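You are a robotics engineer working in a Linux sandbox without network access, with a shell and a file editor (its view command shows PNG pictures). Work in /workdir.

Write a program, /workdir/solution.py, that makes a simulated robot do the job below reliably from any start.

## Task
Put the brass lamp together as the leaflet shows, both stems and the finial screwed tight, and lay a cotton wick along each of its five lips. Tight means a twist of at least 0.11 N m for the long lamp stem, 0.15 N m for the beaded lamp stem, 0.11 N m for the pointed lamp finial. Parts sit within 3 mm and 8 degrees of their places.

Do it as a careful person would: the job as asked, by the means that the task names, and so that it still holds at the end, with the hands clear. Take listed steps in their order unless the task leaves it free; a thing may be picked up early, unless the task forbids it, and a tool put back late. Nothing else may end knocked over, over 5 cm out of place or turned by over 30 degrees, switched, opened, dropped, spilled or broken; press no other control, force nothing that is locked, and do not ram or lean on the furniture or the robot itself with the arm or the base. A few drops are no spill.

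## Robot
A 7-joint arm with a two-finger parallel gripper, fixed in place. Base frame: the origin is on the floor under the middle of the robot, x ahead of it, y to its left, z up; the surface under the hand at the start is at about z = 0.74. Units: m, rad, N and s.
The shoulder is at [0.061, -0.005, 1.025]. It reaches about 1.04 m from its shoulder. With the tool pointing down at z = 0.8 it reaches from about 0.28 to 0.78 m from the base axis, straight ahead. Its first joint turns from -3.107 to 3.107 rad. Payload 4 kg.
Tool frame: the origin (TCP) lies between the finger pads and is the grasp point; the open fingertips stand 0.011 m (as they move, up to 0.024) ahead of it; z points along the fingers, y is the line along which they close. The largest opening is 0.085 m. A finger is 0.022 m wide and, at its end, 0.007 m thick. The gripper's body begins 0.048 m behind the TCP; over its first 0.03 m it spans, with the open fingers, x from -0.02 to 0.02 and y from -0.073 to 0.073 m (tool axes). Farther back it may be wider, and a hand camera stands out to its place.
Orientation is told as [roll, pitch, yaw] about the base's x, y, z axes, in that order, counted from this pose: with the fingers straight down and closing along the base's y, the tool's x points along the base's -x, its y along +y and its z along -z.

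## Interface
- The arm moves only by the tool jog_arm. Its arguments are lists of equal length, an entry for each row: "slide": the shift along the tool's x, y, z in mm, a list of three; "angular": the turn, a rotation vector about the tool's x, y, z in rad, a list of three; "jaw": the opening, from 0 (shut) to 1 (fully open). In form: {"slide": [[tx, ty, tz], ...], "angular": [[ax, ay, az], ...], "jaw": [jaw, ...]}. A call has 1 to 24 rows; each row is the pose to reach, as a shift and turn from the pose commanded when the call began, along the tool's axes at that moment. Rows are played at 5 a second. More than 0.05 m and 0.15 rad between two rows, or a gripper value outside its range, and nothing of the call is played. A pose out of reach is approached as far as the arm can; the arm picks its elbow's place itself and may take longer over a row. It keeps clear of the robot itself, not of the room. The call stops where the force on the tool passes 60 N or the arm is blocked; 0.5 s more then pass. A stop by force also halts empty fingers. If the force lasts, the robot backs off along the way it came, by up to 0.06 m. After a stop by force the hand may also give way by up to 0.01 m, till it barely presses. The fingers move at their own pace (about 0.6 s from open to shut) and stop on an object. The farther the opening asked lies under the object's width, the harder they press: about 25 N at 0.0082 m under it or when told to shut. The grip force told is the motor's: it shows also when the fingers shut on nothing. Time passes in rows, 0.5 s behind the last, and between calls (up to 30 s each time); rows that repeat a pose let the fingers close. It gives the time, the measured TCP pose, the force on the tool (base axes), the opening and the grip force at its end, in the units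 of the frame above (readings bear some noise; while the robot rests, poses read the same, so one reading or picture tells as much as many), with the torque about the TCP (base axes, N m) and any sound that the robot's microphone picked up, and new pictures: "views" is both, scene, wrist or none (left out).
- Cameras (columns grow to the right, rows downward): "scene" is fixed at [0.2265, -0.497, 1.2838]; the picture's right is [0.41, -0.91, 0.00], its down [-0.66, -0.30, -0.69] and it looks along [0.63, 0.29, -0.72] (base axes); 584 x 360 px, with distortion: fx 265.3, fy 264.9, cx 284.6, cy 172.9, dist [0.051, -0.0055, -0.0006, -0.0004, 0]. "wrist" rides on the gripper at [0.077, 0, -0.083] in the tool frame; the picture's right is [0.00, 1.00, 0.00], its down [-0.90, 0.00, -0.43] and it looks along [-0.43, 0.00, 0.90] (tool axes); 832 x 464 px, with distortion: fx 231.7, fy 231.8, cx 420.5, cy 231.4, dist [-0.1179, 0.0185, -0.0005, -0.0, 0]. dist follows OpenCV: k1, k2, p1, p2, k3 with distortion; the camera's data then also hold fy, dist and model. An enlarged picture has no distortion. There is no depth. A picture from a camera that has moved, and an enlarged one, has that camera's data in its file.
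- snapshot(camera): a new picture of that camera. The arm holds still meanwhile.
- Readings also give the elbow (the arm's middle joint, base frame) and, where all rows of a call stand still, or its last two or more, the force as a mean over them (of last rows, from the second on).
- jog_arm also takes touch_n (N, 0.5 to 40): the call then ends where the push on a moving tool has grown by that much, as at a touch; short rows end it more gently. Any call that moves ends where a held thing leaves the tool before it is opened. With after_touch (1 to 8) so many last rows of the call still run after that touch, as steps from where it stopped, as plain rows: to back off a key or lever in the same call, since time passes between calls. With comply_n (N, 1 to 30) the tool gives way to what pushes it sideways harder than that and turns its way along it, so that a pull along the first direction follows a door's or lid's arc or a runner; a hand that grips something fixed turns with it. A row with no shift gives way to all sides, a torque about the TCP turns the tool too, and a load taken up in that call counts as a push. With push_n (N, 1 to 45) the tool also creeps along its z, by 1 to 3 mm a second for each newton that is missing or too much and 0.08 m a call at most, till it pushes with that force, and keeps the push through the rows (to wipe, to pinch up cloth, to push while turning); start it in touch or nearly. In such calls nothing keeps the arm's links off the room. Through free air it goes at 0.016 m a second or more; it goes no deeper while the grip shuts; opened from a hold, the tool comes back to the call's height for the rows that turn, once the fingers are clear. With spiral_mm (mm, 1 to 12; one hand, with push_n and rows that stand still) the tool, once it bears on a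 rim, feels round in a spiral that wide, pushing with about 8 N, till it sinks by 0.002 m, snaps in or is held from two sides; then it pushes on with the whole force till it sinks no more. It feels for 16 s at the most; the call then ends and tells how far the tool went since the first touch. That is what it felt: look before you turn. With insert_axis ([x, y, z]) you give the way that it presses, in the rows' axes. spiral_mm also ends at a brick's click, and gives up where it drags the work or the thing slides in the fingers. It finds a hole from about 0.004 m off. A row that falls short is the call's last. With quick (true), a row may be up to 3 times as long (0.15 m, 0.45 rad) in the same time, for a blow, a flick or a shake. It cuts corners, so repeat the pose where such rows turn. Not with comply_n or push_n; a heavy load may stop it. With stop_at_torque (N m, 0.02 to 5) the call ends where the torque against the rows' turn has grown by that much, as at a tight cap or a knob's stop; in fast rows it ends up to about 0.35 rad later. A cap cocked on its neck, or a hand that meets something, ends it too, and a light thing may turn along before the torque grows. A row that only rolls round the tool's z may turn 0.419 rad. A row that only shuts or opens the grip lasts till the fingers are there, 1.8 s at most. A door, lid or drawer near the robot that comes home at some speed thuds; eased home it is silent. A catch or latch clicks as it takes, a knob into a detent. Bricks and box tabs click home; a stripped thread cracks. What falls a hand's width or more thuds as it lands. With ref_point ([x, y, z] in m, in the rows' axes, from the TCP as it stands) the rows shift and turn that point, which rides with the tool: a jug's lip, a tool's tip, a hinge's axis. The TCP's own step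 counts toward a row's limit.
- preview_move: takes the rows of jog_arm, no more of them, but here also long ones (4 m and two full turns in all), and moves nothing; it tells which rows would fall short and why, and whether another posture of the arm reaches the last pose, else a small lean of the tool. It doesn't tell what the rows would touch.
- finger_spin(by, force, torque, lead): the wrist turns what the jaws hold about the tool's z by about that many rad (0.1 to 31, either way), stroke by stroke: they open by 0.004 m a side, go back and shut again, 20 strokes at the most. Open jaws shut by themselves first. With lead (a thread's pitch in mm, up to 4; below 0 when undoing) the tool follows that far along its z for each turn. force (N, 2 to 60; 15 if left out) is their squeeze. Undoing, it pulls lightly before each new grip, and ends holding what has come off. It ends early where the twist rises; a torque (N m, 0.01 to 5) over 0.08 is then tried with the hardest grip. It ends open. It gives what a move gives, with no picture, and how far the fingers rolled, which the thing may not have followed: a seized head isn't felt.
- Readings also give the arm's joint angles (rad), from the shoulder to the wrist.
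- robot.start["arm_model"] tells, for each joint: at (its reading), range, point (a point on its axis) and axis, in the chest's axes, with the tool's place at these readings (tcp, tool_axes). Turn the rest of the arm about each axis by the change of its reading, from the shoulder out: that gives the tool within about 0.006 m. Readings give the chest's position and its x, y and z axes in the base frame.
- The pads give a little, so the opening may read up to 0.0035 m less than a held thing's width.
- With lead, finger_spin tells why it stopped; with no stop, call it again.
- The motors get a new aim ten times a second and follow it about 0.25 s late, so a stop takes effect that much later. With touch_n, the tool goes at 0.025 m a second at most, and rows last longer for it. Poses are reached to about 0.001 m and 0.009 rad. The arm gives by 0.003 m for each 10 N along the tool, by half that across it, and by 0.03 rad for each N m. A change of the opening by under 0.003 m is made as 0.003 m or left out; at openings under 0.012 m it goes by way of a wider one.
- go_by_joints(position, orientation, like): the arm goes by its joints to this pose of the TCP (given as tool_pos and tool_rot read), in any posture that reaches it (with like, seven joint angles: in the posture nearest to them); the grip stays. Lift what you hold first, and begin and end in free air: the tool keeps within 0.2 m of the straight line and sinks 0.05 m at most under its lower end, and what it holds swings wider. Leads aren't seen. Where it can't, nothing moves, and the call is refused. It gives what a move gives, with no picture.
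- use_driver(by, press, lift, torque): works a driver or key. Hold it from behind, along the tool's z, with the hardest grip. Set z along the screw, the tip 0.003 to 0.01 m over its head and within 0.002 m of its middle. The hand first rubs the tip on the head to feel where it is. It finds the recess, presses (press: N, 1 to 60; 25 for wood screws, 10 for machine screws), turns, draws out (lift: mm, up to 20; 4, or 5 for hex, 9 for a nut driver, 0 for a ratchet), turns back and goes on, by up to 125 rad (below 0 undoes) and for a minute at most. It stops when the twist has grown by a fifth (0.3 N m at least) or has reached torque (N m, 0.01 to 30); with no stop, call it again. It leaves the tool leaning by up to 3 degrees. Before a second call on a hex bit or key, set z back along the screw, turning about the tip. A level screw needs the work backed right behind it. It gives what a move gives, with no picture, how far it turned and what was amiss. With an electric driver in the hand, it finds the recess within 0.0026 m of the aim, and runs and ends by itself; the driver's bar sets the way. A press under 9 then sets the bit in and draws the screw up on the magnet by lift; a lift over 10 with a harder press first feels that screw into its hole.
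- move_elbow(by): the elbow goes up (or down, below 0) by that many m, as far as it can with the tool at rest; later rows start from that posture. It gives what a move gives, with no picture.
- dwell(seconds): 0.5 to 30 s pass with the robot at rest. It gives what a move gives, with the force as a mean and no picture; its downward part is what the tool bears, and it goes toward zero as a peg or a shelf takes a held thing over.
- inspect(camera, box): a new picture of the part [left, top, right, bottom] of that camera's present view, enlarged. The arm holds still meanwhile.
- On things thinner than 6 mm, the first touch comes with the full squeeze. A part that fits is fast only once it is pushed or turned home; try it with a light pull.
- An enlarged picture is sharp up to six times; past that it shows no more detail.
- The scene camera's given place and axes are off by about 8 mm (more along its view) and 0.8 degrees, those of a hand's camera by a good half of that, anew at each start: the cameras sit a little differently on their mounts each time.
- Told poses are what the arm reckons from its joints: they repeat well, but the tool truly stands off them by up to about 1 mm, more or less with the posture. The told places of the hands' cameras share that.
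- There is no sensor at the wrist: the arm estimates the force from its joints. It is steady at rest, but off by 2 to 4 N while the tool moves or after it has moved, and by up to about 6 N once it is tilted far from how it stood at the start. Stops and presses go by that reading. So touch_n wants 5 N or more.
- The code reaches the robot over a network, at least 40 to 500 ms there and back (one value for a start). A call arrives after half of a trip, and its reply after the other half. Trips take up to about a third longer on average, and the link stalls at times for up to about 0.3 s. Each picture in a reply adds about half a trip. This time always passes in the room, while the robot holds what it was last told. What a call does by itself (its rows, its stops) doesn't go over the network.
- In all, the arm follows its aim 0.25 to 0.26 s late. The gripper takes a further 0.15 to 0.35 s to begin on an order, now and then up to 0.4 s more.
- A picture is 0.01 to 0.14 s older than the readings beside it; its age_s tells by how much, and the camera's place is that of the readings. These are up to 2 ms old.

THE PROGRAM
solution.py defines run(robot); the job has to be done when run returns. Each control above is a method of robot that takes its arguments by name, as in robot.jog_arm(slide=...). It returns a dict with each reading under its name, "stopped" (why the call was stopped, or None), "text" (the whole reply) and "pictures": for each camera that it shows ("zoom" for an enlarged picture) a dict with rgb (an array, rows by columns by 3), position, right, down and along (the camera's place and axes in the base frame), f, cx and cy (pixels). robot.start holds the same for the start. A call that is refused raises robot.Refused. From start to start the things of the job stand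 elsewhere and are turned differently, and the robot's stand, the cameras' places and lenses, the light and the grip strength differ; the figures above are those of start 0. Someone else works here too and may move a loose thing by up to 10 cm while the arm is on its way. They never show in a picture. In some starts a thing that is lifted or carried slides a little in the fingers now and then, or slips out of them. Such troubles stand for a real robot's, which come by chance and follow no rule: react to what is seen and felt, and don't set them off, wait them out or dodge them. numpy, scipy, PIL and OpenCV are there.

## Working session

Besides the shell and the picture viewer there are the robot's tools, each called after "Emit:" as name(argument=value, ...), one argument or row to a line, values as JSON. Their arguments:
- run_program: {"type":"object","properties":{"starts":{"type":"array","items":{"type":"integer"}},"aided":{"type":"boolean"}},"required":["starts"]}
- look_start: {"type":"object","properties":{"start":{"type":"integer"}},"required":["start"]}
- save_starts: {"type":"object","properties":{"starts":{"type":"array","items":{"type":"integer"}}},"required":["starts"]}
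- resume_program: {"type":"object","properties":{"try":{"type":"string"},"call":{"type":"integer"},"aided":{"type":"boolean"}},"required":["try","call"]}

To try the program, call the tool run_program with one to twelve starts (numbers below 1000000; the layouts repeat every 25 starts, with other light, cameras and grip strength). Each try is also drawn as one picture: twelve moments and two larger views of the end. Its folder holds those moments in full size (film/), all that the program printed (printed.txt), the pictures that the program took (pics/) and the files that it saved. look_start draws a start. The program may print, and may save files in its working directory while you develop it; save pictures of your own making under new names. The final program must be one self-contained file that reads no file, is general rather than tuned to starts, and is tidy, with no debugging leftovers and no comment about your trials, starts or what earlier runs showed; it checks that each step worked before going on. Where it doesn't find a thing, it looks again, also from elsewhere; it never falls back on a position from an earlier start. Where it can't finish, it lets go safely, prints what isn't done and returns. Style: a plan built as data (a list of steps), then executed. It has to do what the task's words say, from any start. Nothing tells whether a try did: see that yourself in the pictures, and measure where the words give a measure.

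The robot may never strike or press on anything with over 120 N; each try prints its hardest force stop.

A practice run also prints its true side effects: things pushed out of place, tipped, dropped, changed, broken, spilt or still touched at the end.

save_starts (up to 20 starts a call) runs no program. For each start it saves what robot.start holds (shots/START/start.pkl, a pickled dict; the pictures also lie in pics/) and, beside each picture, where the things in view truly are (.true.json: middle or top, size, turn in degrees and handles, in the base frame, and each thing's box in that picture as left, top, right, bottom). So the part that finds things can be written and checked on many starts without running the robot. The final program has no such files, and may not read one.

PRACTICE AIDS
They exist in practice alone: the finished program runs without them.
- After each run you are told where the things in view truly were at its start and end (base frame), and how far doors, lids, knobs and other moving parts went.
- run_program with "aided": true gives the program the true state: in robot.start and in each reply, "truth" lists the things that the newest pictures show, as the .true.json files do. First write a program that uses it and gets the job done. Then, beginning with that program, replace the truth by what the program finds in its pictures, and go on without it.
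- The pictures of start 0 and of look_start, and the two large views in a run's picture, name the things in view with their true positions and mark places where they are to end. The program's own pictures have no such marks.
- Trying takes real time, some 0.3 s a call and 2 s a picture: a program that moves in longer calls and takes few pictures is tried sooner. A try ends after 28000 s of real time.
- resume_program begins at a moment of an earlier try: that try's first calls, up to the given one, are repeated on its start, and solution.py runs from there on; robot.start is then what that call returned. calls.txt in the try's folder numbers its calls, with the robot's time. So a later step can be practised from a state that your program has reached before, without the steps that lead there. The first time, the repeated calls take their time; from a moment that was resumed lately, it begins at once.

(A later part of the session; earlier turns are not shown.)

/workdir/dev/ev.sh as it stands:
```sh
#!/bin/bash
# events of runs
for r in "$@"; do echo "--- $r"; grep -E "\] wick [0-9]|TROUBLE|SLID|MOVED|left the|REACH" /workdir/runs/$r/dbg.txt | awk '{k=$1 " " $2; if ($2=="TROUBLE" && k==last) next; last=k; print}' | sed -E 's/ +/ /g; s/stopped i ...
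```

```bash
cd /workdir; cat dev/p2_arm.py dev/dbg.py; cat dev/mkresume.py dev/resume.py dev/droptest.py
```

```text
# ---------------------------------------------------------------- the arm

FULL_OPENING = 0.085
UPPER_ARM, FOREARM, WRIST_LENGTH = 0.42, 0.314, 0.31
WRIST_REACH = 0.715


class Trouble(Exception):
    """A step did not come out as it should."""


def hand_pose(position, yaw, lean=(0.0, 0.0, 0.0)):
    """The tool with its fingers down; at yaw 0 its camera is on the side of -x."""
    return Pose(position, turn(lean) @ turn(yaw * UP) @ FINGERS_DOWN)


def yaw_and_lean(hand):
    lean = turn_onto(-UP, hand.axis)
    return Pose(hand.p, lean.T @ hand.R @ FINGERS_DOWN).yaw, turn_vector(lean)


class Arm:
    """Moves the tool to poses in the base frame and takes the hand camera's pictures."""

    def __init__(self, robot):
        self.robot = robot
        self.mount = Pose([0, 0, 0])
        self.shoulder = np.add(robot.start['chest position'], robot.start['arm_model']['point'][1])
        self.note(robot.start)
        self.aim, self.opening = self.hand, min(self.width, FULL_OPENING)
        self.lens = View(robot.start['pictures']['wrist'])
        self.bracket = self.hand.inverse() @ self.lens.told
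        pixels = self.lens.colours[::4, ::4].reshape(-1, 3)
        plain = pixels[(pixels.min(1) > 0.75 * pixels.max(1)) & (pixels.min(1) > 30)]
        self.grey = np.median(plain / plain[:, 1:2], axis=0) if len(plain) else np.ones(3)

    def note(self, reply):
        self.reply = reply
        self.hand = Pose(reply['tool_pos'], Rotation.from_euler('xyz', reply['tool_rot']).as_matrix() @ FINGERS_DOWN)
        self.width, self.force = reply['width'], np.array(reply.get('mean force', reply['wrist_force']))
        return reply

    def bearing(self, position):
        return np.arctan2(*(position - self.shoulder)[1::-1])

    def wrist_angle(self, hand):
        """About where the last joint stands at this pose."""
        return wrap(yaw_and_lean(hand)[0] - self.bearing(hand.p) - np.pi)

    def stretch(self, hand):
        return np.linalg.norm(hand.p - WRIST_LENGTH * hand.axis - self.shoulder)

    def strain(self, hand):
        """A cost that grows where the arm is near its full stretch, its wrist straight or its last joint at a limit."""
        to_wrist, length = unit(hand.p - WRIST_LENGTH * hand.axis - self.shoulder), self.stretch(hand)
        droop = np.arccos(np.clip((length ** 2 + FOREARM ** 2 - UPPER_ARM ** 2) / (2 * length * FOREARM), -1, 1))
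        under_forearm = turn(unit(np.cross(UP, to_wrist)) * (droop + np.pi / 2)) @ to_wrist
        return (300 * max(length - WRIST_REACH, 0) + 10 * max(0.25 - hand.axis @ under_forearm, 0)
                + 5 * max(abs(self.wrist_angle(hand)) - 2.5, 0))

    def drawn_in(self, hand):
        """The pose, brought as much nearer to the robot as the arm's length makes it necessary."""
        for _ in range(100):
            if self.stretch(hand) <= WRIST_REACH:
                break
            hand = hand.shifted(-3 * MM * heading(self.bearing(hand.p)))
        return hand

    def play(self, poses, **options):
        """Runs through the poses; tells whether a touch or a stop ended that early."""
        while poses:
            rows, poses = poses[:21], poses[21:]
            steps = [self.aim.inverse() @ pose for pose in rows]
            reply = self.note(self.robot.jog_arm(
                slide=[(step.p / MM).tolist() for step in steps],
                angular=[turn_vector(step.R).tolist() for step in steps],
                jaw=[self.opening / FULL_OPENING] * len(rows), views='none', **options))
            if reply['stopped'] or 'out of reach' in reply['text']:
                self.aim = self.hand
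                return True
            self.aim = rows[-1]
        return False

    def line(self, start, goal, pace, wrist):
        """Poses from start, where the last joint is at wrist, straight to goal, easing in and out."""
        (yaw, lean), (_, goal_lean) = yaw_and_lean(start), yaw_and_lean(goal)
        here = wrist + wrap(self.wrist_angle(start) - wrist)
        swing = self.wrist_angle(goal) - here + self.bearing(goal.p) - self.bearing(start.p)
        if abs(wrap(swing)) < 0.3 and abs(here + wrap(swing)) < 3.5:
            swing = wrap(swing)
        rows = max(np.linalg.norm(goal.p - start.p) / pace, np.hypot(swing, np.linalg.norm(goal_lean - lean)) / 0.125)
        speeds = np.array([1.0] if rows <= 0.5 else [0.5] + [1.0] * int(np.ceil(rows - 1)) + [0.5])
        poses = [hand_pose(start.p + s * (goal.p - start.p), yaw + s * swing, lean + s * (goal_lean - lean))
                 for s in np.cumsum(speeds) / speeds.sum()]
        return poses, here + swing - self.bearing(goal.p) + self.bearing(start.p)

    def move(self, *goals, pace=0.04, opening=None, rest=3, **options):
        """Goes straight from goal to goal; tells whether it was stopped on the way."""
        self.opening = self.opening if opening is None else opening
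        poses, start, wrist = [], self.aim, self.reply['joint angles'][6]
        for goal in goals:
            part, wrist = self.line(start, goal, pace, wrist)
            poses, start = poses + part, goal
        return self.play(poses + poses[-1:] * rest, **options)

    def go(self, *goals, **options):
        """A move through free air; it also takes up half of what the arm stands off its aim."""
        off = self.aim.inverse() @ self.hand
        self.aim = self.aim @ Pose(off.p / 2, turn(turn_vector(off.R) / 2))
        if self.move(*goals, **options):
            raise Trouble(self.reply['stopped'] or 'a pose is out of reach')

    def settle(self, goal, point=(0, 0, 0)):
        """Goes to a near goal until the point (tool frame) is as close to its place as the arm can bring it."""
        for tolerance in np.array([0.3, 0.4, 0.5, 0.6, 0.7]) * MM:
            if (np.linalg.norm(self.hand.apply(point) - goal.apply(point)) < tolerance
                    and np.linalg.norm(turn_vector(self.hand.R @ goal.R.T)) < 0.012):
                break
            self.go(goal, pace=0.02)

    def feel(self, shift, force, pace=2 * MM):
        """Shifts the tool until it touches something; tells whether it did."""
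        return self.move(self.aim.shifted(shift), pace=pace, rest=0, touch_n=force)

    def feel_to(self, goal, beyond=0.0, force=6, pace=2 * MM):
        """Feels its way to the goal or a little beyond; a touch well before it has to be felt again, more firmly."""
        way = unit(goal.p - self.aim.p)
        for push in (force, force + 4):
            touched = self.feel(way * ((goal.p - self.aim.p) @ way + beyond), push, pace)
            if not touched or (goal.p - self.hand.p) @ way < 2.5 * MM:
                return True
        return False

    def jaws(self, opening):
        self.opening = opening
        self.play([self.aim] * 4)

    def view(self, picture):
        """The picture, placed by the tool's reading so that what it shows lies in the tool's own reckoning."""
        view = View(picture, self.hand, self.width, self.grey)
        view.told.p = self.hand.p + view.told.R @ self.bracket.R.T @ self.bracket.p
        view.camera = view.told @ self.mount
        return view

    def look(self):
        return self.view(self.robot.snapshot(camera='wrist')['pictures']['wrist'])

    def zoom(self, points):
        """An enlarged picture that takes in the points."""
        frame = self.lens
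        frame.camera = self.hand @ self.bracket @ self.mount
        pixels = frame.project(points)
        low, high = pixels.min(0), pixels.max(0)
        half = frame.size * np.clip(np.max((high - low + 16) / frame.size), 1 / 6, 0.7) / 2
        middle = np.clip((low + high) / 2, half, frame.size - half)
        box = [int(v) for v in np.r_[middle - half, middle + half]]
        view = self.view(self.robot.inspect(camera='wrist', box=box)['pictures']['zoom'])
        view.distance = view.camera.p[2] - points[:, 2].mean()
        return view


# ================= DEBUG TAIL (not part of the final program)
import time as _time, pickle as _pickle, sys as _sys
np.set_printoptions(suppress=True, precision=2, linewidth=200)
_LOG = open('dbg.txt', 'w'); _N = [0]; _TRUTH = {}; _JOB = [None]; _VIEWS = []
_NAMES = {'lamp': 'lamp foot', 'long stem': 'long lamp stem', 'ring': 'lamp ring', 'beaded stem': 'beaded lamp stem', 'dish': 'round drip dish', 'bowl': 'star oil bowl', 'finial': 'pointed lamp finial'}
def _log(*a): print(f'[{_N[0]}]', *a, file=_LOG, flush=True)
def _shape_name(s): return next((k for k, v in globals().items() if v is s and k.isupper()), 'LAMP%d' % len(getattr(s, 'members', [])))
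_LAST = {}; _REL = [None]; _T0 = [0]
def _watch(n, r):
    job = _JOB[0]; T = [t for t in r.get('truth', []) if 'centre' in t]
    if job is None or not T: return
    hand = Pose(r['tool_pos'], Rotation.from_euler('xyz', r['tool_rot']).as_matrix() @ FINGERS_DOWN) if 'tool_pos' in r else job.arm.hand
    near = None
    if job.held:
        key = _NAMES.get(job.held, 'cotton wick'); c = [t for t in T if t['name'] == key]
        if c and job.arm.opening == 0 and r.get('width', 0) < job.arm.width + 0.003:
            near = min(c, key=lambda t: np.linalg.norm(hand.p - t['centre'])); rel = hand.inverse().apply(near['centre']) * 1000
            if _REL[0] is None or np.linalg.norm(rel - _REL[0]) > 2.0:
                _log('   INHAND' if _REL[0] is None else '   SLID', key, rel, 'tilt', near.get('tilt'), 'by', rel - (rel if _REL[0] is None else _REL[0]), 'z %.0f' % (hand.p[2] * 1000), 'dt %.1f' % (job.arm.reply['t'] - _T0[0])); _REL[0] = rel
    else: _REL[0] = None; _T0[0] = r.get('t', _T0[0])
    for t in T:
        if t['name'] == 'cotton wick' or 'napkin' in t['name']: continue
        c = np.array(t['centre']); old = _LAST.get(t['name']); _LAST[t['name']] = None if t is near else c
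        if old is not None and t is not near and np.linalg.norm(c - old) > 0.008: _log('   MOVED', t['name'], old * 1000, c * 1000, 'tilt', t.get('tilt'), 'hand', hand.p * 1000)
class _Spy:
    def __init__(self, robot): self._r = robot; self.start = robot.start; self.Refused = robot.Refused
    def __getattr__(self, n):
        f = getattr(self._r, n)
        def g(**k):
            r = f(**k); _N[0] += 1
            if n in ('snapshot', 'inspect'):
                _TRUTH.clear(); _TRUTH['all'] = r.get('truth', [])
            _watch(n, r)
            if r.get('stopped') or n == 'finger_spin' or 'out of reach' in r['text'] or 'sound' in r['text']:
                _log(n, 'STOP', str(r.get('stopped'))[:70], {a: r[a] for a in r if a in ('t', 'tool_pos', 'width', 'wrist_force', 'fingers rolled', 'strokes', 'sound', 'sounds')}, 'REACH' if 'out of reach' in r['text'] else '')
            return r
        return g
def _draw(view, shape, pose, screens=()):
    im = view.rgb.copy(); p, px, n = outline(view, shape, pose, screens)
    if len(p):
        sp = max(1.5, (0.35 if shape.colour == 'brass' else 1.2) * MM * view.scale(pose.p)); d, w = view.edges(px, n, sp, shape.colour)
        for q, dd, ww in zip(px, d, w): cv2.circle(im, (int(q[0] * 16), int(q[1] * 16)), 20, (0, 255, 255) if abs(dd) < sp / 2 and ww > 0.3 else (255, 0, 255), -1, cv2.LINE_AA, 4)
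    return im
_fit0 = fit; _FITS = []
def fit(views, shape, pose, spread, search=2 * MM, screens=(), *a, **k):
    f = _fit0(views, shape, pose, spread, search, screens, *a, **k); _FITS.append((f, views[0], shape, screens)); return f
def _report(tag):
    if not _FITS: return
    f, view, shape, screens = max(_FITS, key=lambda e: (e[0].quality - 0.35) * e[0].count); n = len(_FITS); _FITS.clear()
    mid = f.pose.apply(UP * shape.height / 2) if not isinstance(shape, Stack) else f.pose.apply(UP * 0.025)
    T = [t for t in _TRUTH.get('all', []) if 'centre' in t]
    t = min(T, key=lambda t: np.linalg.norm(mid - t['centre'])) if T else None
    _log(f'{tag} {_shape_name(shape)} q{f.quality:.2f} n{f.count} x{n}', f.pose.p * 1000, 'tilt %.1f' % np.degrees(f.pose.tilt), *((t['name'].split()[-1], (mid - t['centre']) * 1000, t.get('tilt')) if t else ()))
    cv2.imwrite(f'd{_N[0]:03d}_{tag}.jpg', _draw(view, shape, f.pose, screens)[::-1, ::-1, ::-1])
def _wrap(cls, name, after=None):
    f = getattr(cls, name)
    def g(self, *a, **k):
        _FITS.clear()
        try: return f(self, *a, **k)
        except Trouble as e: _log('TROUBLE', name, e); raise
        finally:
            _report(name)
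            if after: after(self)
    setattr(cls, name, g)
for _n in ('identify', 'sight', 'measure', 'sight_lamp', 'check_wick'):
    if hasattr(Job, _n): _wrap(Job, _n)
_wrap(Job, 'check_hold', lambda j: j.held and _log('   hold', j.hold.p * 1000, 'axis', j.hold.axis * 57.3, 'w', j.arm.width))
_on0 = Job.on_stud
def _on(self, name):
    r = _on0(self, name); _report('on_stud'); _log('   on_stud', name, None if r is None else r.p * 1000); return r
Job.on_stud = _on
_settle0 = Arm.settle
def _settle(self, goal, *a):
    n = _N[0]; _settle0(self, goal, *a); m = self.hand.inverse() @ goal
    if np.linalg.norm(m.p) > 0.7 * MM: _log('settle', _N[0] - n, m.p * 1000, turn_vector(m.R) * 57.3)
Arm.settle = _settle
def _state(job): return dict(shapes={k: ([(_shape_name(s), p.p, p.R) for s, p in v.members] if isinstance(v, Stack) else _shape_name(v)) for k, v in job.shapes.items()}, places={k: (v.p, v.R) for k, v in job.places.items()}, mount=(job.arm.mount.p, job.arm.mount.R), table=job.table, back=job.back, lips=job.lips, call=_N[0], start={k: v for k, v in job.robot.start.items() if k != 'truth'})
def _step(k, text, step):
    def g(job, *a):
        _JOB[0] = job; _log('=====', k, text, 't', job.arm.reply['t'], 'cpu %.0f' % _time.process_time())
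        if not job.held: _pickle.dump(_state(job), open(f'state{k}.pkl', 'wb'))
        try: step(job, *a)
        except Trouble as e: _log('TROUBLE', text, e); raise
        if k == 1: _log('mount', job.arm.mount.p * 1000, turn_vector(job.arm.mount.R) * 57.3, job.places['lamp'].p * 1000)
        if k == 0: _log({n: (p.p * 1000).round().tolist() for n, p in job.places.items()})
        _pickle.dump(_state(job), open(f'state{k + 1}.pkl', 'wb'))
    return g
PLAN = [(t, _step(k, t, s), a) for k, (t, s, a) in enumerate(PLAN)]
_run0 = run
def run(robot):
    import io, contextlib
    out = io.StringIO()
    with contextlib.redirect_stdout(out): _run0(_Spy(robot))
    lines = out.getvalue().splitlines(); _log('END', lines); print(len(lines), 'troubles;', lines[-1][:90] if lines else '')
_jaws0 = Arm.jaws
def _jaws(self, o):
    _jaws0(self, o); _log('   jaws %.1f -> %.1f' % (o * 1000, self.width * 1000), self.hand.p * 1000)
Arm.jaws = _jaws
import sys, pickle, base64, zlib
run, k = sys.argv[1], int(sys.argv[2])
st = pickle.load(open(f'/workdir/runs/{run}/state{k}.pkl', 'rb')); st['start']['pictures'].pop('scene', None)
w = st['start']['pictures']['wrist']; w['rgb'] = w['rgb'][::8, ::8].repeat(8, 0).repeat(8, 1)
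print('call', st['call'])
open('/workdir/dev/resume.py', 'w').write(f'''
import base64 as _b64, zlib as _zl
_ST = _pickle.loads(_zl.decompress(_b64.b64decode({base64.b64encode(zlib.compress(pickle.dumps(st)))!r})))
< truncated lines 270-280 >
...39Rv6jf1m/pN/aZ+U7+p39Rv6jf1m/pN/aZ+U7+p39Rv6jf1m/pN/aZ+e3b77cShLnT12kX06cBt9NHQHfT9/gH0wSD74b176KO7Q+j6vfvohwbX7z9kj4bZg4fok6F76OP7D9Cn99gnd++j6/cfoB8M3WED7L3rt9C16zfQ1eufoYsffYTe+sGH6IsvRtEvfj6JHM4k5PakIWuyFW3ctBpZLDFo3twXkNPjQT6/DyXExyO7IxV5o8VH4hMT0dz585At1YaezD5CY6OfoYmpQTQ8MoBGx9iGDSvQuo2rULCoAEWKi1Dpkkr24mK0pnodMs31rWmoQxvqtqC6liZU29KM6lpa0dYvUw1sbmhAG+trkWmub3XdFrS+ZhPKzs5E8+bPRx6PG1ltDmRPdSLD19qanJKETN+vhQsXofmLFqBFMTEoKcmKbHY7cjpdyOt2osWFAVQSzEFledmosiCPRVi5QUU4F5WGs1FxOBfl5+WgwkA2KovkoZJgLqooCKDyfD+qyA+ixUVhVBIKoLKCECoPB1i+QUEQvfrKUtTYtBWp39Rv6jf1m/pN/aZ+U7+p39Rv6jf1m/pN/aZ+U7+p39Rv6jf1m/pN/aZ+U7+p39Rv6jf1m/pN/aZ+U7+p39Rv6jf1m/pN/aZ+U7+p39Rv6jf1m/pN/aZ+U7+p39Rv6jf1m/pN/aZ+U7+p39Rv6jf1m/pN/aZ+U7+p39Rv6rdnt99uDo+gT6PJQT4xuP7wIbo19hj98N4DdHN4GN0YfsQejaDbI2Po+qOH6PbjSXRrZBTd+PKQwK2Rx+iTofssmnDk+sNhdv8R+mBwCP1gYBB9fPc++sHde+jDoYfo+4O30c9/MYkcDjvKyMxAlpRkZNrPc88/h0xzcRcuWoDcXjdKdTqQ05OGvIblSUtDcQnxKN5iQQ7DmhgbRD/84C00PHLLgPvt7v3PkC8UQuk52Sg3GEJZeX4ULChARRXlqKCiFK2tXoeq1q5Gy9YYrF+PuGI3bFi+Zg16fe1aVNvWyTo6UFP3LrTj0BG063gfsrqczGZDDlcqMs3dTXHYUFKKFVmsySjF5kALYxYhU3/OmzsXJVmtKMXGFi6KRQ67HZk6qiyczUI5yNSBLxWF0IsFrDQvG5Xl+1FFiJWGclAkOwOVhXwsworzsljQh0wdWxTKRqX5eejF4giqLAyj8sI8VBz2o9JQCJn6U/2mflO/qd/Ub+o39Zv6Tf2mflO/qd/Ub+o39Zv6Tf2mflO/qd/Ub+o39Zv6Tf2mflO/qd/Ub+o39Zv6Tf2mflO/qd/Ub+o39Zv6Tf2mflO/qd/Ub+o39Zv6Tf2mflO/qd/Ub+o39Zv6Tf2mflO/qd/Ub+o39Zv6Tf2mflO/Pbv9dv3BffTZ/Ufo1sgIMvXbwPgYuvFwGN0ZG0e3Ho+h/tFRZHrdm8OjyNxj3G/90Zcmpr69+WgYfXL/Hvr4wUP0ycMH7MEj9OH9B8g0Z/iDu/fRD+7cRT/9xQy69u4F5HK7UKqTOZypKNXpRM/PfR7NnTMPLVq4CLncHmQ6TqfLjdxuFzJd1/hXPvqwx4GKSiNoenII7a/JQ0faFqOHI7fR7f4P0beXrUQvLluBlr7BXlm1Fr22Zh16dc16tGpjDdrc2o529Z5CB85+h50+hw6fe5Odv4iOnj/P3nwbHXnrIjpw7k3Ue+GKwWV0+tr7qO/quyjJZmPJFmZNRla7FZnm9CbZrCg2Lg4tnL8Q8V3fc8/Pn78A2VLtKNluY9YUZrOhslA2WlwQQBVhH1pS6EcvRlOEVOT7ULE/C5UGc1BFQR4qjfhQUYAFs9NQeTgPVRaFUUleFjLNE15cEETlET8qDbOl5UWoojDMCkKoPD+I1G/qN/Wb+k39pn5Tv6nf1G/qN/Wb+k39pn5Tv6nf1G/qN/Wb+k39pn5Tv6nf1G/qN/Wb+k39pn5Tv6nf1G/qN/Wb+k39pn5Tv6nf1G/qN/Wb+k39pn5Tv6nf1G/qN/Wb+k39pn5Tv6nf1G/qN/Wb+k39pn5Tv6nf1G/qN/Xbs9tvpp65Ncr6R8fRrZExNDA2iT4dGUU3R0fQ4PgEuv14FPWPPUa3RsdQ/5jBKDPODR4eRR8/eIA+eTCCbjx8hD59+BB9dO8++nDoHjL13gdD9w3uocczo8ibkY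5crjQDD3K72fyFC9ALc+egBQvmofkL56O5C+chT5oLubweZE1JQU63E7k8HjTz5BGamLqHRh8PoDs3LqOJiSH0aLQf9fd/hN5YvxFVrWXLNm5GKzdtQau31KC19U1oU2snatuzD528dAkdv8iOXLiATr7zLuq9dBkdu8BMfdV74R106sp7qPfyFXTy4lV09O1L6NQ715DNbkcpthRksbKkJAtLTkYxsbEo0ZKE4uITUUxMHDLd96WmOpDNYUcOpwOZujTFkYLKQzmoMuJHSwoC6MXiIDJ14OKIgaEnS8K5qDw/gArzclFJJA/l56ajikgeKgmxirBBxIdKQ2xxQR4rDKGyoA9VFoVQRVEEqd/Ub+o39Zv6Tf2mflO/qd/Ub+o39Zv6Tf2mflO/qd/Ub+o39Zv6Tf2mflO/qd/Ub+o39Zv6Tf2mflO/qd/Ub+o39Zv6Tf2mflO/qd/Ub+o39Zv6Tf2mflO/qd/Ub+o39Zv6Tf2mflO/qd/Ub+o39Zv6Tf2mflO/qd/Ub+q3Z7ff+kdH2PAoMvXP7clxNDA+iYYmptHt0cdoYGwC9Q8/RjdG2fXhYWTqvZvD7MYI648eErnx5YhgYOrhz0bG0CcPhtGnBh8/fMjuD6MP79xDE19MIY/XizK86cibzlzuVGR32NDc+QtQfEI8SkyyoNiEeLQgJgbZoj/RyHD98vl9yONxo+iJQzaHDV0f+BSNTd5D4+ODaGT0NhqO/hKQm/3fR1XrNqAV1dVodc1WtLaunjU0oPWNjWhDcxM6/J030YnzF9nb7NiFC+jkpXfQictX0cloSpETb7Pjb11CfVeuoRMX30HHDXovXkEOtwulGVaq041M82wdhpVoSUAx8XHfjKHTTPeDc+bMRQtjFiGHy4lS3Q5kd7AkixWleZyoPOw3yEEV+UFUGfGhpSVhVB7KRRVhZurMxfmsPOJDlfkBlO/LQhFfNioOsvKCPFQW9qESkxCrCAdQZQEz7Uf9pn5Tv6nf1G/qN/Wb+k39pn5Tv6nf1G/qN/Wb+k39pn5Tv6nf1G/qN/Wb+k39pn5Tv6nf1G/qN/Wb+k39pn5Tv6nf1G/qN/Wb+k39pn5Tv6nf1G/qN/Wb+k39pn5Tv6nf1G/qN/Wb+k39pn5Tv6nf1G/qN/Wb+k39pn5Tvz27/WbqsZsjo+jW6GN0e2wc3RmfQEMzs+j24wnEV53xcdN84NtjE2hwbAr1R9MLjU+wsXF0Y2QUfTY8jExzkj958BCZuvTTRyPos/vD6NMHI+ijoYcoPcuNvGkulG5YaRnM7fGiefMWIFeaG3kzM1B6Rjpyut0ozpKIUh1O5maeNA9LT0dutwuZzucPr3+IJieH0KOR2yj6TUUzs4/Q9MxD9PqadWhV9Wa0uqYGrampZXX1aG1DI9rauR2dePttdPKda+jE25fZhUvo1DtX0MlLBpevMcPxmPbT9867yNhv0RQkpy5dQy63E6V5vMj0/TJ1i9WWwuxWFJ+QiBbFxKB58xei+HgL4um9c+fMX7gQJRhWit2BrClWFA1ZZJoPXBbJQy8WBVFlJA8tzg+gpYVsiUFFfi4qj7CyAFtSFEIVET8q9meh0rAPFQZzUHEgG5WEclFl2I/yczJQedCHTPOBS0O5SP2mflO/qd/Ub+o39Zv6Tf2mflO/qd/Ub+o39Zv6Tf2mflO/qd/Ub+o39Zv6Tf2mflO/qd/Ub+o39Zv6Tf2mflO/qd/Ub+o39Zv6Tf2mflO/qd/Ub+o39Zv6Tf2mflO/qd/Ub+o39Zv6Tf2mflO/qd/Ub+o39Zv6Tf2mflO/Pbv9NjQ1YzCNBsbGkKnrBkcn0EA0vcidqSdscgqZXrf/8Ti6NTaB+h9PotuPx1B/9CXIQPQUkVuPJ9CNaPKR/rFJdGN0DJn6zTTv17Sfzx4MI3d6GjLNm3W7nCgtPQ0tXLgIzV84H2VmZyO3x83SmTcjC93o/xBFQxCZ5vE6vcyV5kJ8Nr0ZTrcTuVx2dHZ7ITraGETdmwJobGIIjY6zwspyZLquxVlYvMWCXlmxCm1qbkW7T/Sho9+5gI5fuIyOnD6HYuPiUYIl6RtJTLGis++8z658F/V+OXoXnL5yFZ26+i7y5xciT5obmeb62p0O5InesZGkZCsyzcc+eeUaSkiyoOefew7NXzAfzTWYvzAGLYxdhFKdTpTisCOLLQXx3Z3bnepyotJALgvmoBcLAqgi34eWFgTRkoIAKg/mosp8PzJ1S2kgB5UEWZE/mwWyUCQ3A4X9rCj6EsQ0V9k0x7jAl4nKQn6kflO/qd/Ub+o39Zv6Tf2mflO/qd/Ub+o39Zv6Tf2mflO/qd/Ub+o39Zv6Tf2mflO/qd/Ub+o39Zv6Tf2mflO/qd/Ub+o39Zv6Tf2mflO/qd/Ub+o39Zv6Tf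2mflO/qd/Ub+o39Zv6Tf2mflO/qd/Ub+o39Zv6Tf2mflO/qd+e3X4bGJtCg+PTbGoGDU2bTKF700/QnfFJZJqvOzA+iQYNTN04ODmNBiYm0eD0NDIdz42RcXRnahrdGBlDN0cn0GcjY+jTR6NsZASle9NZmoFhpbrcyOP1oJjYGJRkSUSmOZ9JlmQUb1imrng8MYisNhsyzR9OdaUilzsNpXm9yPT7740mNHn3cCW6ur8IXdxZiPZsCaLh0UEUa0lECQaJViuK/suguIR4lGRYluREFJ+YhJJTUlBSitXAhmz2VGRNsaEkazJKTGaXPvoQnbh8DZ185yrqvchMn0+7M5UZ5vF+y7BSnKnINJ/W9L3ru3INXfz+B8hmt6F5c+eh+QsXoFjD4l+xmFhTt9sMyzTv1+nyIGtqKrI77KjAn44iuV5U5M9Epu6qKAygF4vDqDI/gCoiPmaYD1xZ4EcVoWxUHvKhklAWKg3nolC2FxWGclFpxI+Kgj5UkJeF1G/qN/Wb+k39pn5Tv6nf1G/qN/Wb+k39pn5Tv6nf1G/qN/Wb+k39pn5Tv6nf1G/qN/Wb+k39pn5Tv6nf1G/qN/Wb+k39pn5Tv6nf1G/qN/Wb+k39pn5Tv6nf1G/qN/Wb+k39pn5Tv6nf1G/qN/Wb+k39pn5Tv6nf1G/qN/Xbs9tv9588QUPT0+jOxCS6Nz2L7k4/RUNTU2hwYgINTU6jgQnWPzmBbjweQ/0Tk8g0j/fm4zHUP8EGoodKbo1PoptjU+jG43F0fWQM3RidQDxt1uPxZHiRaQ6tqcfS07PQwthYFrMIWa0piB+1WpOTU1CsxYJGRgbRz342if7Fn/4SOT1OluZCpuua27S8acg0D9lui0PnthWgSwdeQYasSEpIYsmGlWixINNKSmYJiQkoMZo6JDnFihKsySguIQEZcjLe9H6TDBKTk1BCUiJKTExCsfEJKCYuDpnm9G7buw+Z7jtSXS5kd6UiS7IFpdjtzJaKEqKniBy/eAmdunwNmeYAz5k/D8XGxLK4BLRg0SJkuh+xOhwoKXorSiwpVpRityGut2hYc27bA1keFMnNRIFML4r4s1BBIAeVhZlpzm15MAeVhXxoSX4AleX7UWUkgExzgyvCeSiSk4GCmW4UzstBBUGmflO/qd/Ub+o39Zv6Tf2mflO/qd/Ub+o39Zv6Tf2mflO/qd/Ub+o39Zv6Tf2mflO/qd/Ub+o39Zv6Tf2mflO/qd/Ub+o39Zv6Tf2mflO/qd/Ub+o39Zv6Tf2mflO/qd/Ub+o39Zv6Tf2mflO/qd/Ub+o39Zv6Tf2mflO/qd+e3X57MP0E3RmfQUOT7M74FDPMp70zOYXuzcwi035Mc3RvjU2ggckpZOqoW48n0N2pJ6h/fBoNTM2g/okpZOpG0/F8OjyKTPNF06KXfuJ2u5B5fK/hmYxMZJq/aroepdiSkWnuZaIlkSUloR//dBL95MeP0edfjCK3OxW5PG7kNSzT/F6X24Ocbvc3cqL7NRRnWDFxMSjekoiSo8lE4uITUGKyBZmu+7Hx8cjUkxYrS0qyItN1NiExEcXEJaAEC0sxLFNnWm0GhhuYBYsWonnz5qM0jweZ5g+b+s2Wakcujwc53C4UDRF05spVdPTCBdR36QpatWETMs3jNfXY/AUL0fPPv4CMnyvD59bUY6a55XaXDdkcqcjudCJvmguFc7yoJJyL8rOzUNiXjsrDuSwvm0V8aHGBH5VFclFxMBNV5ueh8kguWlIYRKWRXFQUyEalIR8qCeUg9Zv6Tf2mflO/qd/Ub+o39Zv6Tf2mflO/qd/Ub+o39Zv6Tf2mflO/qd/Ub+o39Zv6Tf2mflO/qd/Ub+o39Zv6Tf2mflO/qd/Ub+o39Zv6Tf2mflO/qd/Ub+o39Zv6Tf2mflO/qd/Ub+o39Zv6Tf2mflO/qd/Ub+o39Zv6Tf327PbbnekZdPfJLBqankF3nzxFQwam7e/NfoHuP/kRujP1FD14+gW6MzODBqfZnSnWPzaBTN3VP2kyhW6MjqNPHzxC+46fQJ4vR+wCrrc0r+n31pOehjIMKzY+DsUb1qK4WGSa18qVkGyNjYtHWTmZ6Hvffwe9+85R9OTpKPKkOZE7PZ1FS5mYOo1/Vb1pTgNXGkvL8KI5L8xBsXGxKMYgPjERmXosITEJGefcGrooLj4R2VJsyDQgON5iQabPoeHRxJj4GJT45QhfYEtJQZZoghJTDyxctAiZ/h1t9hTkSE1FVocd2ZwuZJoDbOpPp9OFei+9g/ouX0MnLl5Gp69+F6U4UtDcefPRHzz/HIpNiEOWpEQUl2hBCUnMarOj1OipJjaHDTlcLmRz2lEgOwOVh3JQkT8DFQeyUFkwh+WxJQUBlp+HlhaFUUXIh4qC2ajUoCzAXi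wKocqwH5VHWIk/C6nf1G/qN/Wb+k39pn5Tv6nf1G/qN/Wb+k39pn5Tv6nf1G/qN/Wb+k39pn5Tv6nf1G/qN/Wb+k39pn5Tv6nf1G/qN/Wb+k39pn5Tv6nf1G/qN/Wb+k39pn5Tv6nf1G/qN/Wb+k39pn5Tv6nf1G/qN/Wb+k39pn5Tv6nf1G/qt2e33x7OfoGGZmfRnakn6O4TZurDOzOzaGByGt2JvjQxddfQzCwamJxENyenkalXb02Mo/6pSXR9eAyZ5glfHxtDD2Y/R25vGktjGVnZBlnIm5WJLNZkFBuXiOISmWk+quHynjB33jwUl5iAPv/RYzT15BH62T+ZRbNPh9GLL1UgT0YacqV5UKrbxRwO5M3MRKY5q6bPwxzDemHuXBQXE4fmLpiP4hMSkGnesml703xgS5IFGaY5W0wPJyclI1OPxSUloNjEWGRJSWbJzPR5jomNRfPmz0HJVisy9ViKw4FemDsHWU3Lbkc2BzPktu3UO1fRsQsX0Zmr7yNTB1qSbcjldiHTcSalJKPEBAsyfNySufYsSQ5nKrLbHSjV6UTWaIoTW6oTfTkpnBQFfKgkz4tMvVeYm44qI360JD+IKiI+9FJpGL1YkIcWRwKoOC8bmbquOJiDvun84eJQNlK/qd/Ub+o39Zv6Tf2mflO/qd/Ub+o39Zv6Tf2mflO/qd/Ub+o39Zv6Tf2mflO/qd/Ub+o39Zv6Tf2mflO/qd/Ub+o39Zv6Tf2mflO/qd/Ub+o39Zv6Tf2mflO/qd/Ub+o39Zv6Tf2mflO/qd/Ub+o39Zv6Tf2mflO/qd/Ub89uv91/+jkydcKd6Wn04PMvkGle7t2ZJ8jUh0PT7OEXX6DBqWlk6rr+iQk0MDGF7s4+Rf0TM+jO9Cy6PTGD7s08QVm52cg0lzUrKxN50r0o3cCT5kGxSRYUH5+ITNevhORvJsVmRfEJiej9711Fp/qOoB//dAJNzTxADx8NoFSXG7lMy8leMCxTt3u8XmQeD5yOnnvuebRw/nxkmtu8KCYGRT8RyHC5S0yyJiFL9IpH4q3MdMfARx9rGjsdz9OEEyxxlniUlJSMklNSUFxcPJozbw6aN28BstnsKDEpCZnm2Zq2t9qSEU+PtTmsVhvKzc9Hpn47e+276PS776Mz176Hzr33h8jUtxabjUU/iiQx2YZMXW1i6jrTnF6bw4Hs0eQjKanM7nQi05znskAuKg3loMXRdCHlwVy0uDCIyiO5qDI/D72UH0KmvjL1ZKEvE5m6zjSntzSUjV4sDCD1m/pN/aZ+U7+p39Rv6jf1m/pN/aZ+U7+p39Rv6jf1m/pN/aZ+U7+p39Rv6jf1m/pN/aZ+U7+p39Rv6jf1m/pN/aZ+U7+p39Rv6jf1m/pN/aZ+U7+p39Rv6jf1m/pN/aZ+U7+p39Rv6jf1m/pN/aZ+U7+p39Rv6jf1m/pN/fbs9tvQ7Ofo7pMZZJrHa+qZuzOz7OlTZOpA0/7vTM2ge7OzaGhmBt19+gUanJxGdybYzcfj6Pb4JLoz8znKzM5G6Rle5E7zoDRvOvJkeJA3Ix3x1dGSHBsXh+KjCUcWxschS5IVxSQkougFAw0OP0Qzn0+iX/7yKfr8J4/Zj8fQzMwwcnvdyOVOQ6ZBmS6PC6V5M5Db40EOlxO5o0dETPN758xjixYtRLGGFReXgOITmWnOszGwDPcRpvm9sXGxyDRHNy4xHpk6MyEpEZl6cqFhzZkzFyVYLCgxKRlZ7SnI1HvJthSUYrcjm92BUuxW9Nb3foBOX30Xnb3C+q68h0z9durqeyga3CglxYYc0aQhpnm/FquBYZ5zYjThiCUpGUWPFNlsqczJUg1cnjRk6r2KYC4qys1Elfk+VBLIRIsL8lBZONfAj14qDKAXI3nopeIgKg9lodKQD5mOZ3FBAKnf1G/qN/Wb+k39pn5Tv6nf1G/qN/Wb+k39pn5Tv6nf1G/qN/Wb+k39pn5Tv6nf1G/qN/Wb+k39pn5Tv6nf1G/qN/Wb+k39pn5Tv6nf1G/qN/Wb+k39pn5Tv6nf1G/qN/Wb+k39pn5Tv6nf1G/qN/Wb+k39pn5Tv6nf1G/qt2e337578Plv/Xa9t/+9lgP7Li5o3tvT2LOrrb37vRPv+S4+17z/vfr3fFWzI5d+NVSYca1q6Z/fWbH3J46jVbO/vnqtzVn4dtXS/1b28UBvUqBq6R8NfOulv/N+ULX0v7dX/yS8919Wvfz86JqyA+NJ7Rfn7G3e2dn+5a6+3NvT+bteveo/f6Xq5d/90f7bR//gez/9n3+870+qXv7dH+3mbZd++pcT5R+s/1bVyy+89A8NP4/Z///Z9um3NjkS3/hfn1S9/Ls/DNtGj3L3ru079//+KJfeG1/39+c841Xf+t2qmn26a/urneXurw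7h3pm/zr73bwurZg961hxs/LN7X2/31dNfLHjuL771R2NVs9dmlpQmFs+pWvrzX/obfuhc8NXT/3TR4edf/1f1VbPvHf03VfeSj1Ut/bN/9/z9sb9N+OrpP0tLDx0quFK1dKbufwz9+a9fqlr6p5fW/OXitq1fPf2vf//oz7L2b7j8X1ZVLf2Tf/Y3Td9+q+x3T29JaFn1x/85+nTuVOTfb/qT6GsX5Pzt4X/+v6Nv8oXmw9v3/f49fv3Wvv5j6W/+8ZsYuXxhz19sv1u19B/+5hfu5L+a+X/f4+zvDrlq6SdzL41P/iyxavY/HLic/v76ma+e/tVF68o/bJxXtfTX70/94c9+dTr6Eand/NKd0qNfPf3rX5z7TfSEVs3+1X/85f+0ju6vWjoV/c++vxv+6um/jnXuOXA5I/p//+a3e69aWln6q793vRL66tDWz5n+g892Rr5+9P8eefvFufu6t7e1//ZdvvXVar/4/P7W3e99dXY2df/X6On9R2fn9pen6z8Ntl9csH/Xru7G5sPtX5+h2d/8/sSsOjH7xslfXvv6lb86jK8f/f12s//4KGd/f5S/f/Tr/bW3HzhwIPx/AHtrh0I=')))
PLAN = PLAN[7:]; _N[0] = _ST['call']; _init0 = Job.__init__
def _init(self, robot):
    now = robot.start; robot.start = _ST['start']; _init0(self, robot); a = self.arm
    a.note(now if 'tool_pos' in now else robot.dwell(seconds=0.5)); a.aim, a.opening = a.hand, min(a.width, FULL_OPENING); a.mount = Pose(*_ST['mount']); self.table = _ST['table']
    self.shapes = {k: Stack([(globals()[s], Pose(p, R)) for s, p, R in v]) if isinstance(v, list) else globals()[v] for k, v in _ST['shapes'].items()}
    self.places = {k: Pose(*v) for k, v in _ST['places'].items()}
Job.__init__ = _init
def _drop(job, name):
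    import random
    arm = job.arm
    try:
        job.take(name)
    except Trouble as e:
        _log('skip', name, e); job.held = None; job.recover(); return
    random.seed(int(arm.hand.p[0] * 1e5))
    h = random.choice([0.06, 0.13, 0.13, 0.24]); lamp = job.places['lamp'].p
    side = unit(flat(arm.hand.p - lamp)); goal = lamp + side * random.choice([0.075, 0.12]) - [random.uniform(0, 0.1), 0, 0]
    goal[2] = job.table + h + job.hang(arm.hand)
    job.travel(Pose(goal, arm.hand.R))
    moving = random.random() < 0.5
    if moving: arm.play([arm.aim.shifted(-side * 0.02 * k) for k in (0.5, 1)][:0] or [arm.aim]); arm.opening = arm.width + 0.006; arm.play([arm.aim.shifted(side * 0.03 * k) for k in (1, 2, 3, 4)])
    else: arm.jaws(arm.width + 0.006)
    job.held = None; job.robot.dwell(seconds=3)
    r = job.robot.snapshot(camera='scene')
    t = [t for t in r['truth'] if t['name'] == _NAMES[name]]
    _log('DROP', name, 'h', h, 'moving', moving, 'from', goal[:2] * 1000, *([np.array(t[0]['centre']) * 1000, 'tilt', t[0].get('tilt'), 'went %.0f' % (1000 * np.linalg.norm(flat(t[0]['centre'] - goal)))] if t else ['GONE']))
    job.recover()
def _quick(job): job.look_around(); job.table = 0.739
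PLAN = [('find', _step(0, 'find', _quick), ())] + [(n, _step(2, n, _drop), (n,)) for n in ('finial', 'long stem', 'ring', 'beaded stem', 'dish', 'bowl')]
```

```bash
cd /workdir; ls runs | tail -20; dev/ev.sh 024_start6 024_start7 024_start8 024_start9 024_start10 024_start11
```

```text
021_start1
021_start3
021_start4
021_start5
021_start6
021_start7
022_start4
022_start5
023_start0
023_start11
023_start2
023_start3
023_start8
023_start9
024_start10
024_start11
024_start6
024_start7
024_start8
024_start9
--- 024_start6
[242] wick 2 0.79 0.80 [-0.7 0.33 0.06] [57.3 0.03 0.35]
[254] SLID cotton wick [ -59.88 -163.59 114.55] tilt 11 by [ -52.79 -162.94 83.7 ] z 1084 dt 2.2
[254] jog_arm STOP  21: the held thing left the tool
[254] TROUBLE lay a wick along lip 2  21: the held thing left the tool
[282] wick 3 0.81 0.88 [-0.18 0.54 -0.03] [57.3 -0.19 0.04]
[304] wick 1 0.82 0.75 [-0.43 -1.19 0.07] [57.3 -0.31 0.04]
[327] wick 4 0.78 0.88 [-0.11 0.89 -0.02] [57.3 0.34 0.04]
[344] SLID cotton wick [ -13.02 -103.81 -4.4 ] tilt 11 by [ -5.36 -104.38 -30.73] z 945 dt 2.1
[344] jog_arm STOP  5: the held thing left the tool
[344] TROUBLE lay a wick along lip 5  5: the held thing left the tool
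[378] wick 0 0.85 0.82 [-0.12 1.11 -0.07] [57.3 -0.03 0.49]
[378] END ['lay a wick along lip 2:  21: the held thing left the tool
--- 024_start7
[238] wick 2 0.82 0.88 [ 0.95 0.51 -0.25] [57.3 0.37 0.26]
[247] SLID cotton wick [ 29.6 -8.27 216.51] tilt 180 by [ 37.83 -8.64 192.18] z 978 dt 2.2
[247] jog_arm STOP  5: the held thing left the tool
[247] TROUBLE lay a wick along lip 2  5: the held thing left the tool
[267] wick 3 0.77 0.87 [-0.24 0.92 -0.03] [57.29 1.07 0.14]
[289] wick 1 0.79 0.79 [ 0.58 -1.05 -0.14] [57.3 0.31 0.18]
[312] wick 4 0.82 0.89 [-1.09 0.47 0.05] [57.3 0.21 0.26]
[340] wick 0 0.79 0.84 [ 0.44 -1.21 -0.19] [57.3 -0.46 0.47]
[340] END ['lay a wick along lip 2:  5: the held thing left the tool
--- 024_start8
[255] wick 2 0.84 0.75 [ 1.32 0.93 -0.2 ] [57.3 -0.44 -0.22]
[276] wick 3 0.78 0.89 [-1.16 -1.29 0.13] [57.3 -0.36 0.28]
[299] wick 1 0.82 0.70 [-0.17 -0.49 -0.34] [57.26 -2.17 0.28]
[311] SLID cotton wick [-9. -0.39 23.59] tilt 34 by [-1.14 -1.29 -1.56] z 990 dt 9.4
[316] SLID cotton wick [-10.04 -0.89 30.35] tilt 130 by [-1.04 -0.5 6.76] z 982 dt 19.0
[316] jog_arm STOP  3: the held thing left the tool
[316] TROUBLE lay a wick along lip 4  3: the held thing left the tool
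[332] SLID cotton wick [-8.89 -1.15 18.77] tilt 35 by [ 0.24 0.1 -5.89] z 988 dt 8.9
[341] wick 4 0.43 0.73 [-1.38 -0.89 0.2 ] [57.09 4.91 -0.06]
[380] TROUBLE lay a wick along lip 5 not found: wick 5
[421] TROUBLE lay a wick along lip 5 not found: wick 5
[460] TROUBLE lay a wick along lip 5 not found: wick 5
[498] TROUBLE lay a wick along lip 5 not found: wick 5
[539] TROUBLE lay a wick along lip 5 not found: wick 5
[580] TROUBLE lay a wick along lip 5 not found: wick 5
[620] TROUBLE lay a wick along lip 5 not found: wick 5
[664] TROUBLE lay a wick along lip 5 not found: wick 5
[703] TROUBLE lay a wick along lip 5 not found: wick 5
[719] TROUBLE sight the wick 5 is not where it was
[720] END ['lay a wick along lip 4:  3: the held thing left the tool
--- 024_start9
[94] SLID lamp ring [-0.03 0.02 16.1 ] tilt 0 by [ 0.29 -0.12 2.5 ] z 920 dt 2.0
[264] SLID cotton wick [ 28.51 8.81 168.78] tilt 0 by [ 37.43 9.21 145.66] z 931 dt 2.1
[264] jog_arm STOP  5: the held thing left the tool
[264] TROUBLE lay a wick along lip 1  5: the held thing left the tool
[286] wick 2 0.71 0.79 [ 0.83 -0.49 -0.26] [57.3 -0.55 0.37]
[304] wick 3 0.86 0.89 [-0.16 -0.19 -0.16] [57.3 -0.62 0.29]
[316] SLID cotton wick [ 18.11 37.56 175.32] tilt 179 by [ 26.76 38. 151.28] z 940 dt 2.2
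[316] jog_arm STOP  5: the held thing left the tool
[316] TROUBLE lay a wick along lip 3  5: the held thing left the tool
[328] SLID cotton wick [ 17.5 -17.33 188.2 ] tilt 0 by [ 25.01 -17.03 163.28] z 948 dt 2.1
[328] jog_arm STOP  5: the held thing left the tool
[328] TROUBLE lay a wick along lip 3  5: the held thing left the tool
[362] wick 1 0.81 0.69 [-0.04 0.58 -0.32] [57.29 -0.56 0.74]
[382] wick 4 0.78 0.83 [ 0.22 1.03 -0.18] [57.3 0.29 0.45]
[407] wick 0 0.78 0.85 [ 0.5 -0.47 -0.19] [57.3 0.16 0.52]
[407] END ['lay a wick along lip 1:  5: the held thing left the tool
--- 024_start10
[258] wick 2 0.81 0.80 [-0.52 -0.96 0.03] [57.29 -0.93 0.31]
[277] wick 3 0.80 0.88 [-0.12 -1.27 -0.25] [57.3 -0.24 0.24]
[301] wick 1 0.80 0.73 [-0.33 -1.18 -0.07] [57.28 -1.61 0.33]
[324] wick 4 0.82 0.76 [ 2.26 -2.64 -0.51] [57.3 -0.44 0.6 ]
[346] wick 0 0.77 0.85 [ 0.25 -0.7 -0.18] [57.3 0.34 0.45]
--- 024_start11
[247] SLID cotton wick [ 2.82 -21.17 332.79] tilt 0 by [ 11.73 -21.1 307.26] z 1083 dt 2.3
[247] jog_arm STOP  19: the held thing left the tool
[247] TROUBLE lay a wick along lip 1  19: the held thing left the tool
[260] SLID cotton wick [ 45.3 -30.49 330.04] tilt 117 by [ 53.23 -30.8 303.98] z 1084 dt 2.3
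[260] jog_arm STOP  15: the held thing left the tool
[260] TROUBLE lay a wick along lip 1  15: the held thing left the tool
[288] wick 2 0.75 0.69 [ 2.14 0.15 -0.2 ] [57.3 -0.3 -0.34]
[306] wick 3 0.81 0.79 [-0.93 -0.09 0.15] [57.28 -1.56 0.23]
[325] wick 1 0.81 0.56 [ 1.61 -0.9 -0.24] [57.3 0.29 0. ]
[343] SLID cotton wick [-9.53 1.02 21.11] tilt 41 by [-0.98 0.71 -4.24] z 989 dt 7.0
[351] wick 4 0.78 0.73 [-4.07 1.2 0.45] [57.28 -1.25 0.55]
[361] jog_arm STOP  3: the held thing left the tool
[361] TROUBLE lay a wick along lip 5  3: the held thing left the tool
[392] wick 0 0.81 0.65 [ 0.34 0.61 -0.2 ] [57.28 -1.25 0.83]
[392] END ['lay a wick along lip 1:  19: the held thing left the tool
```

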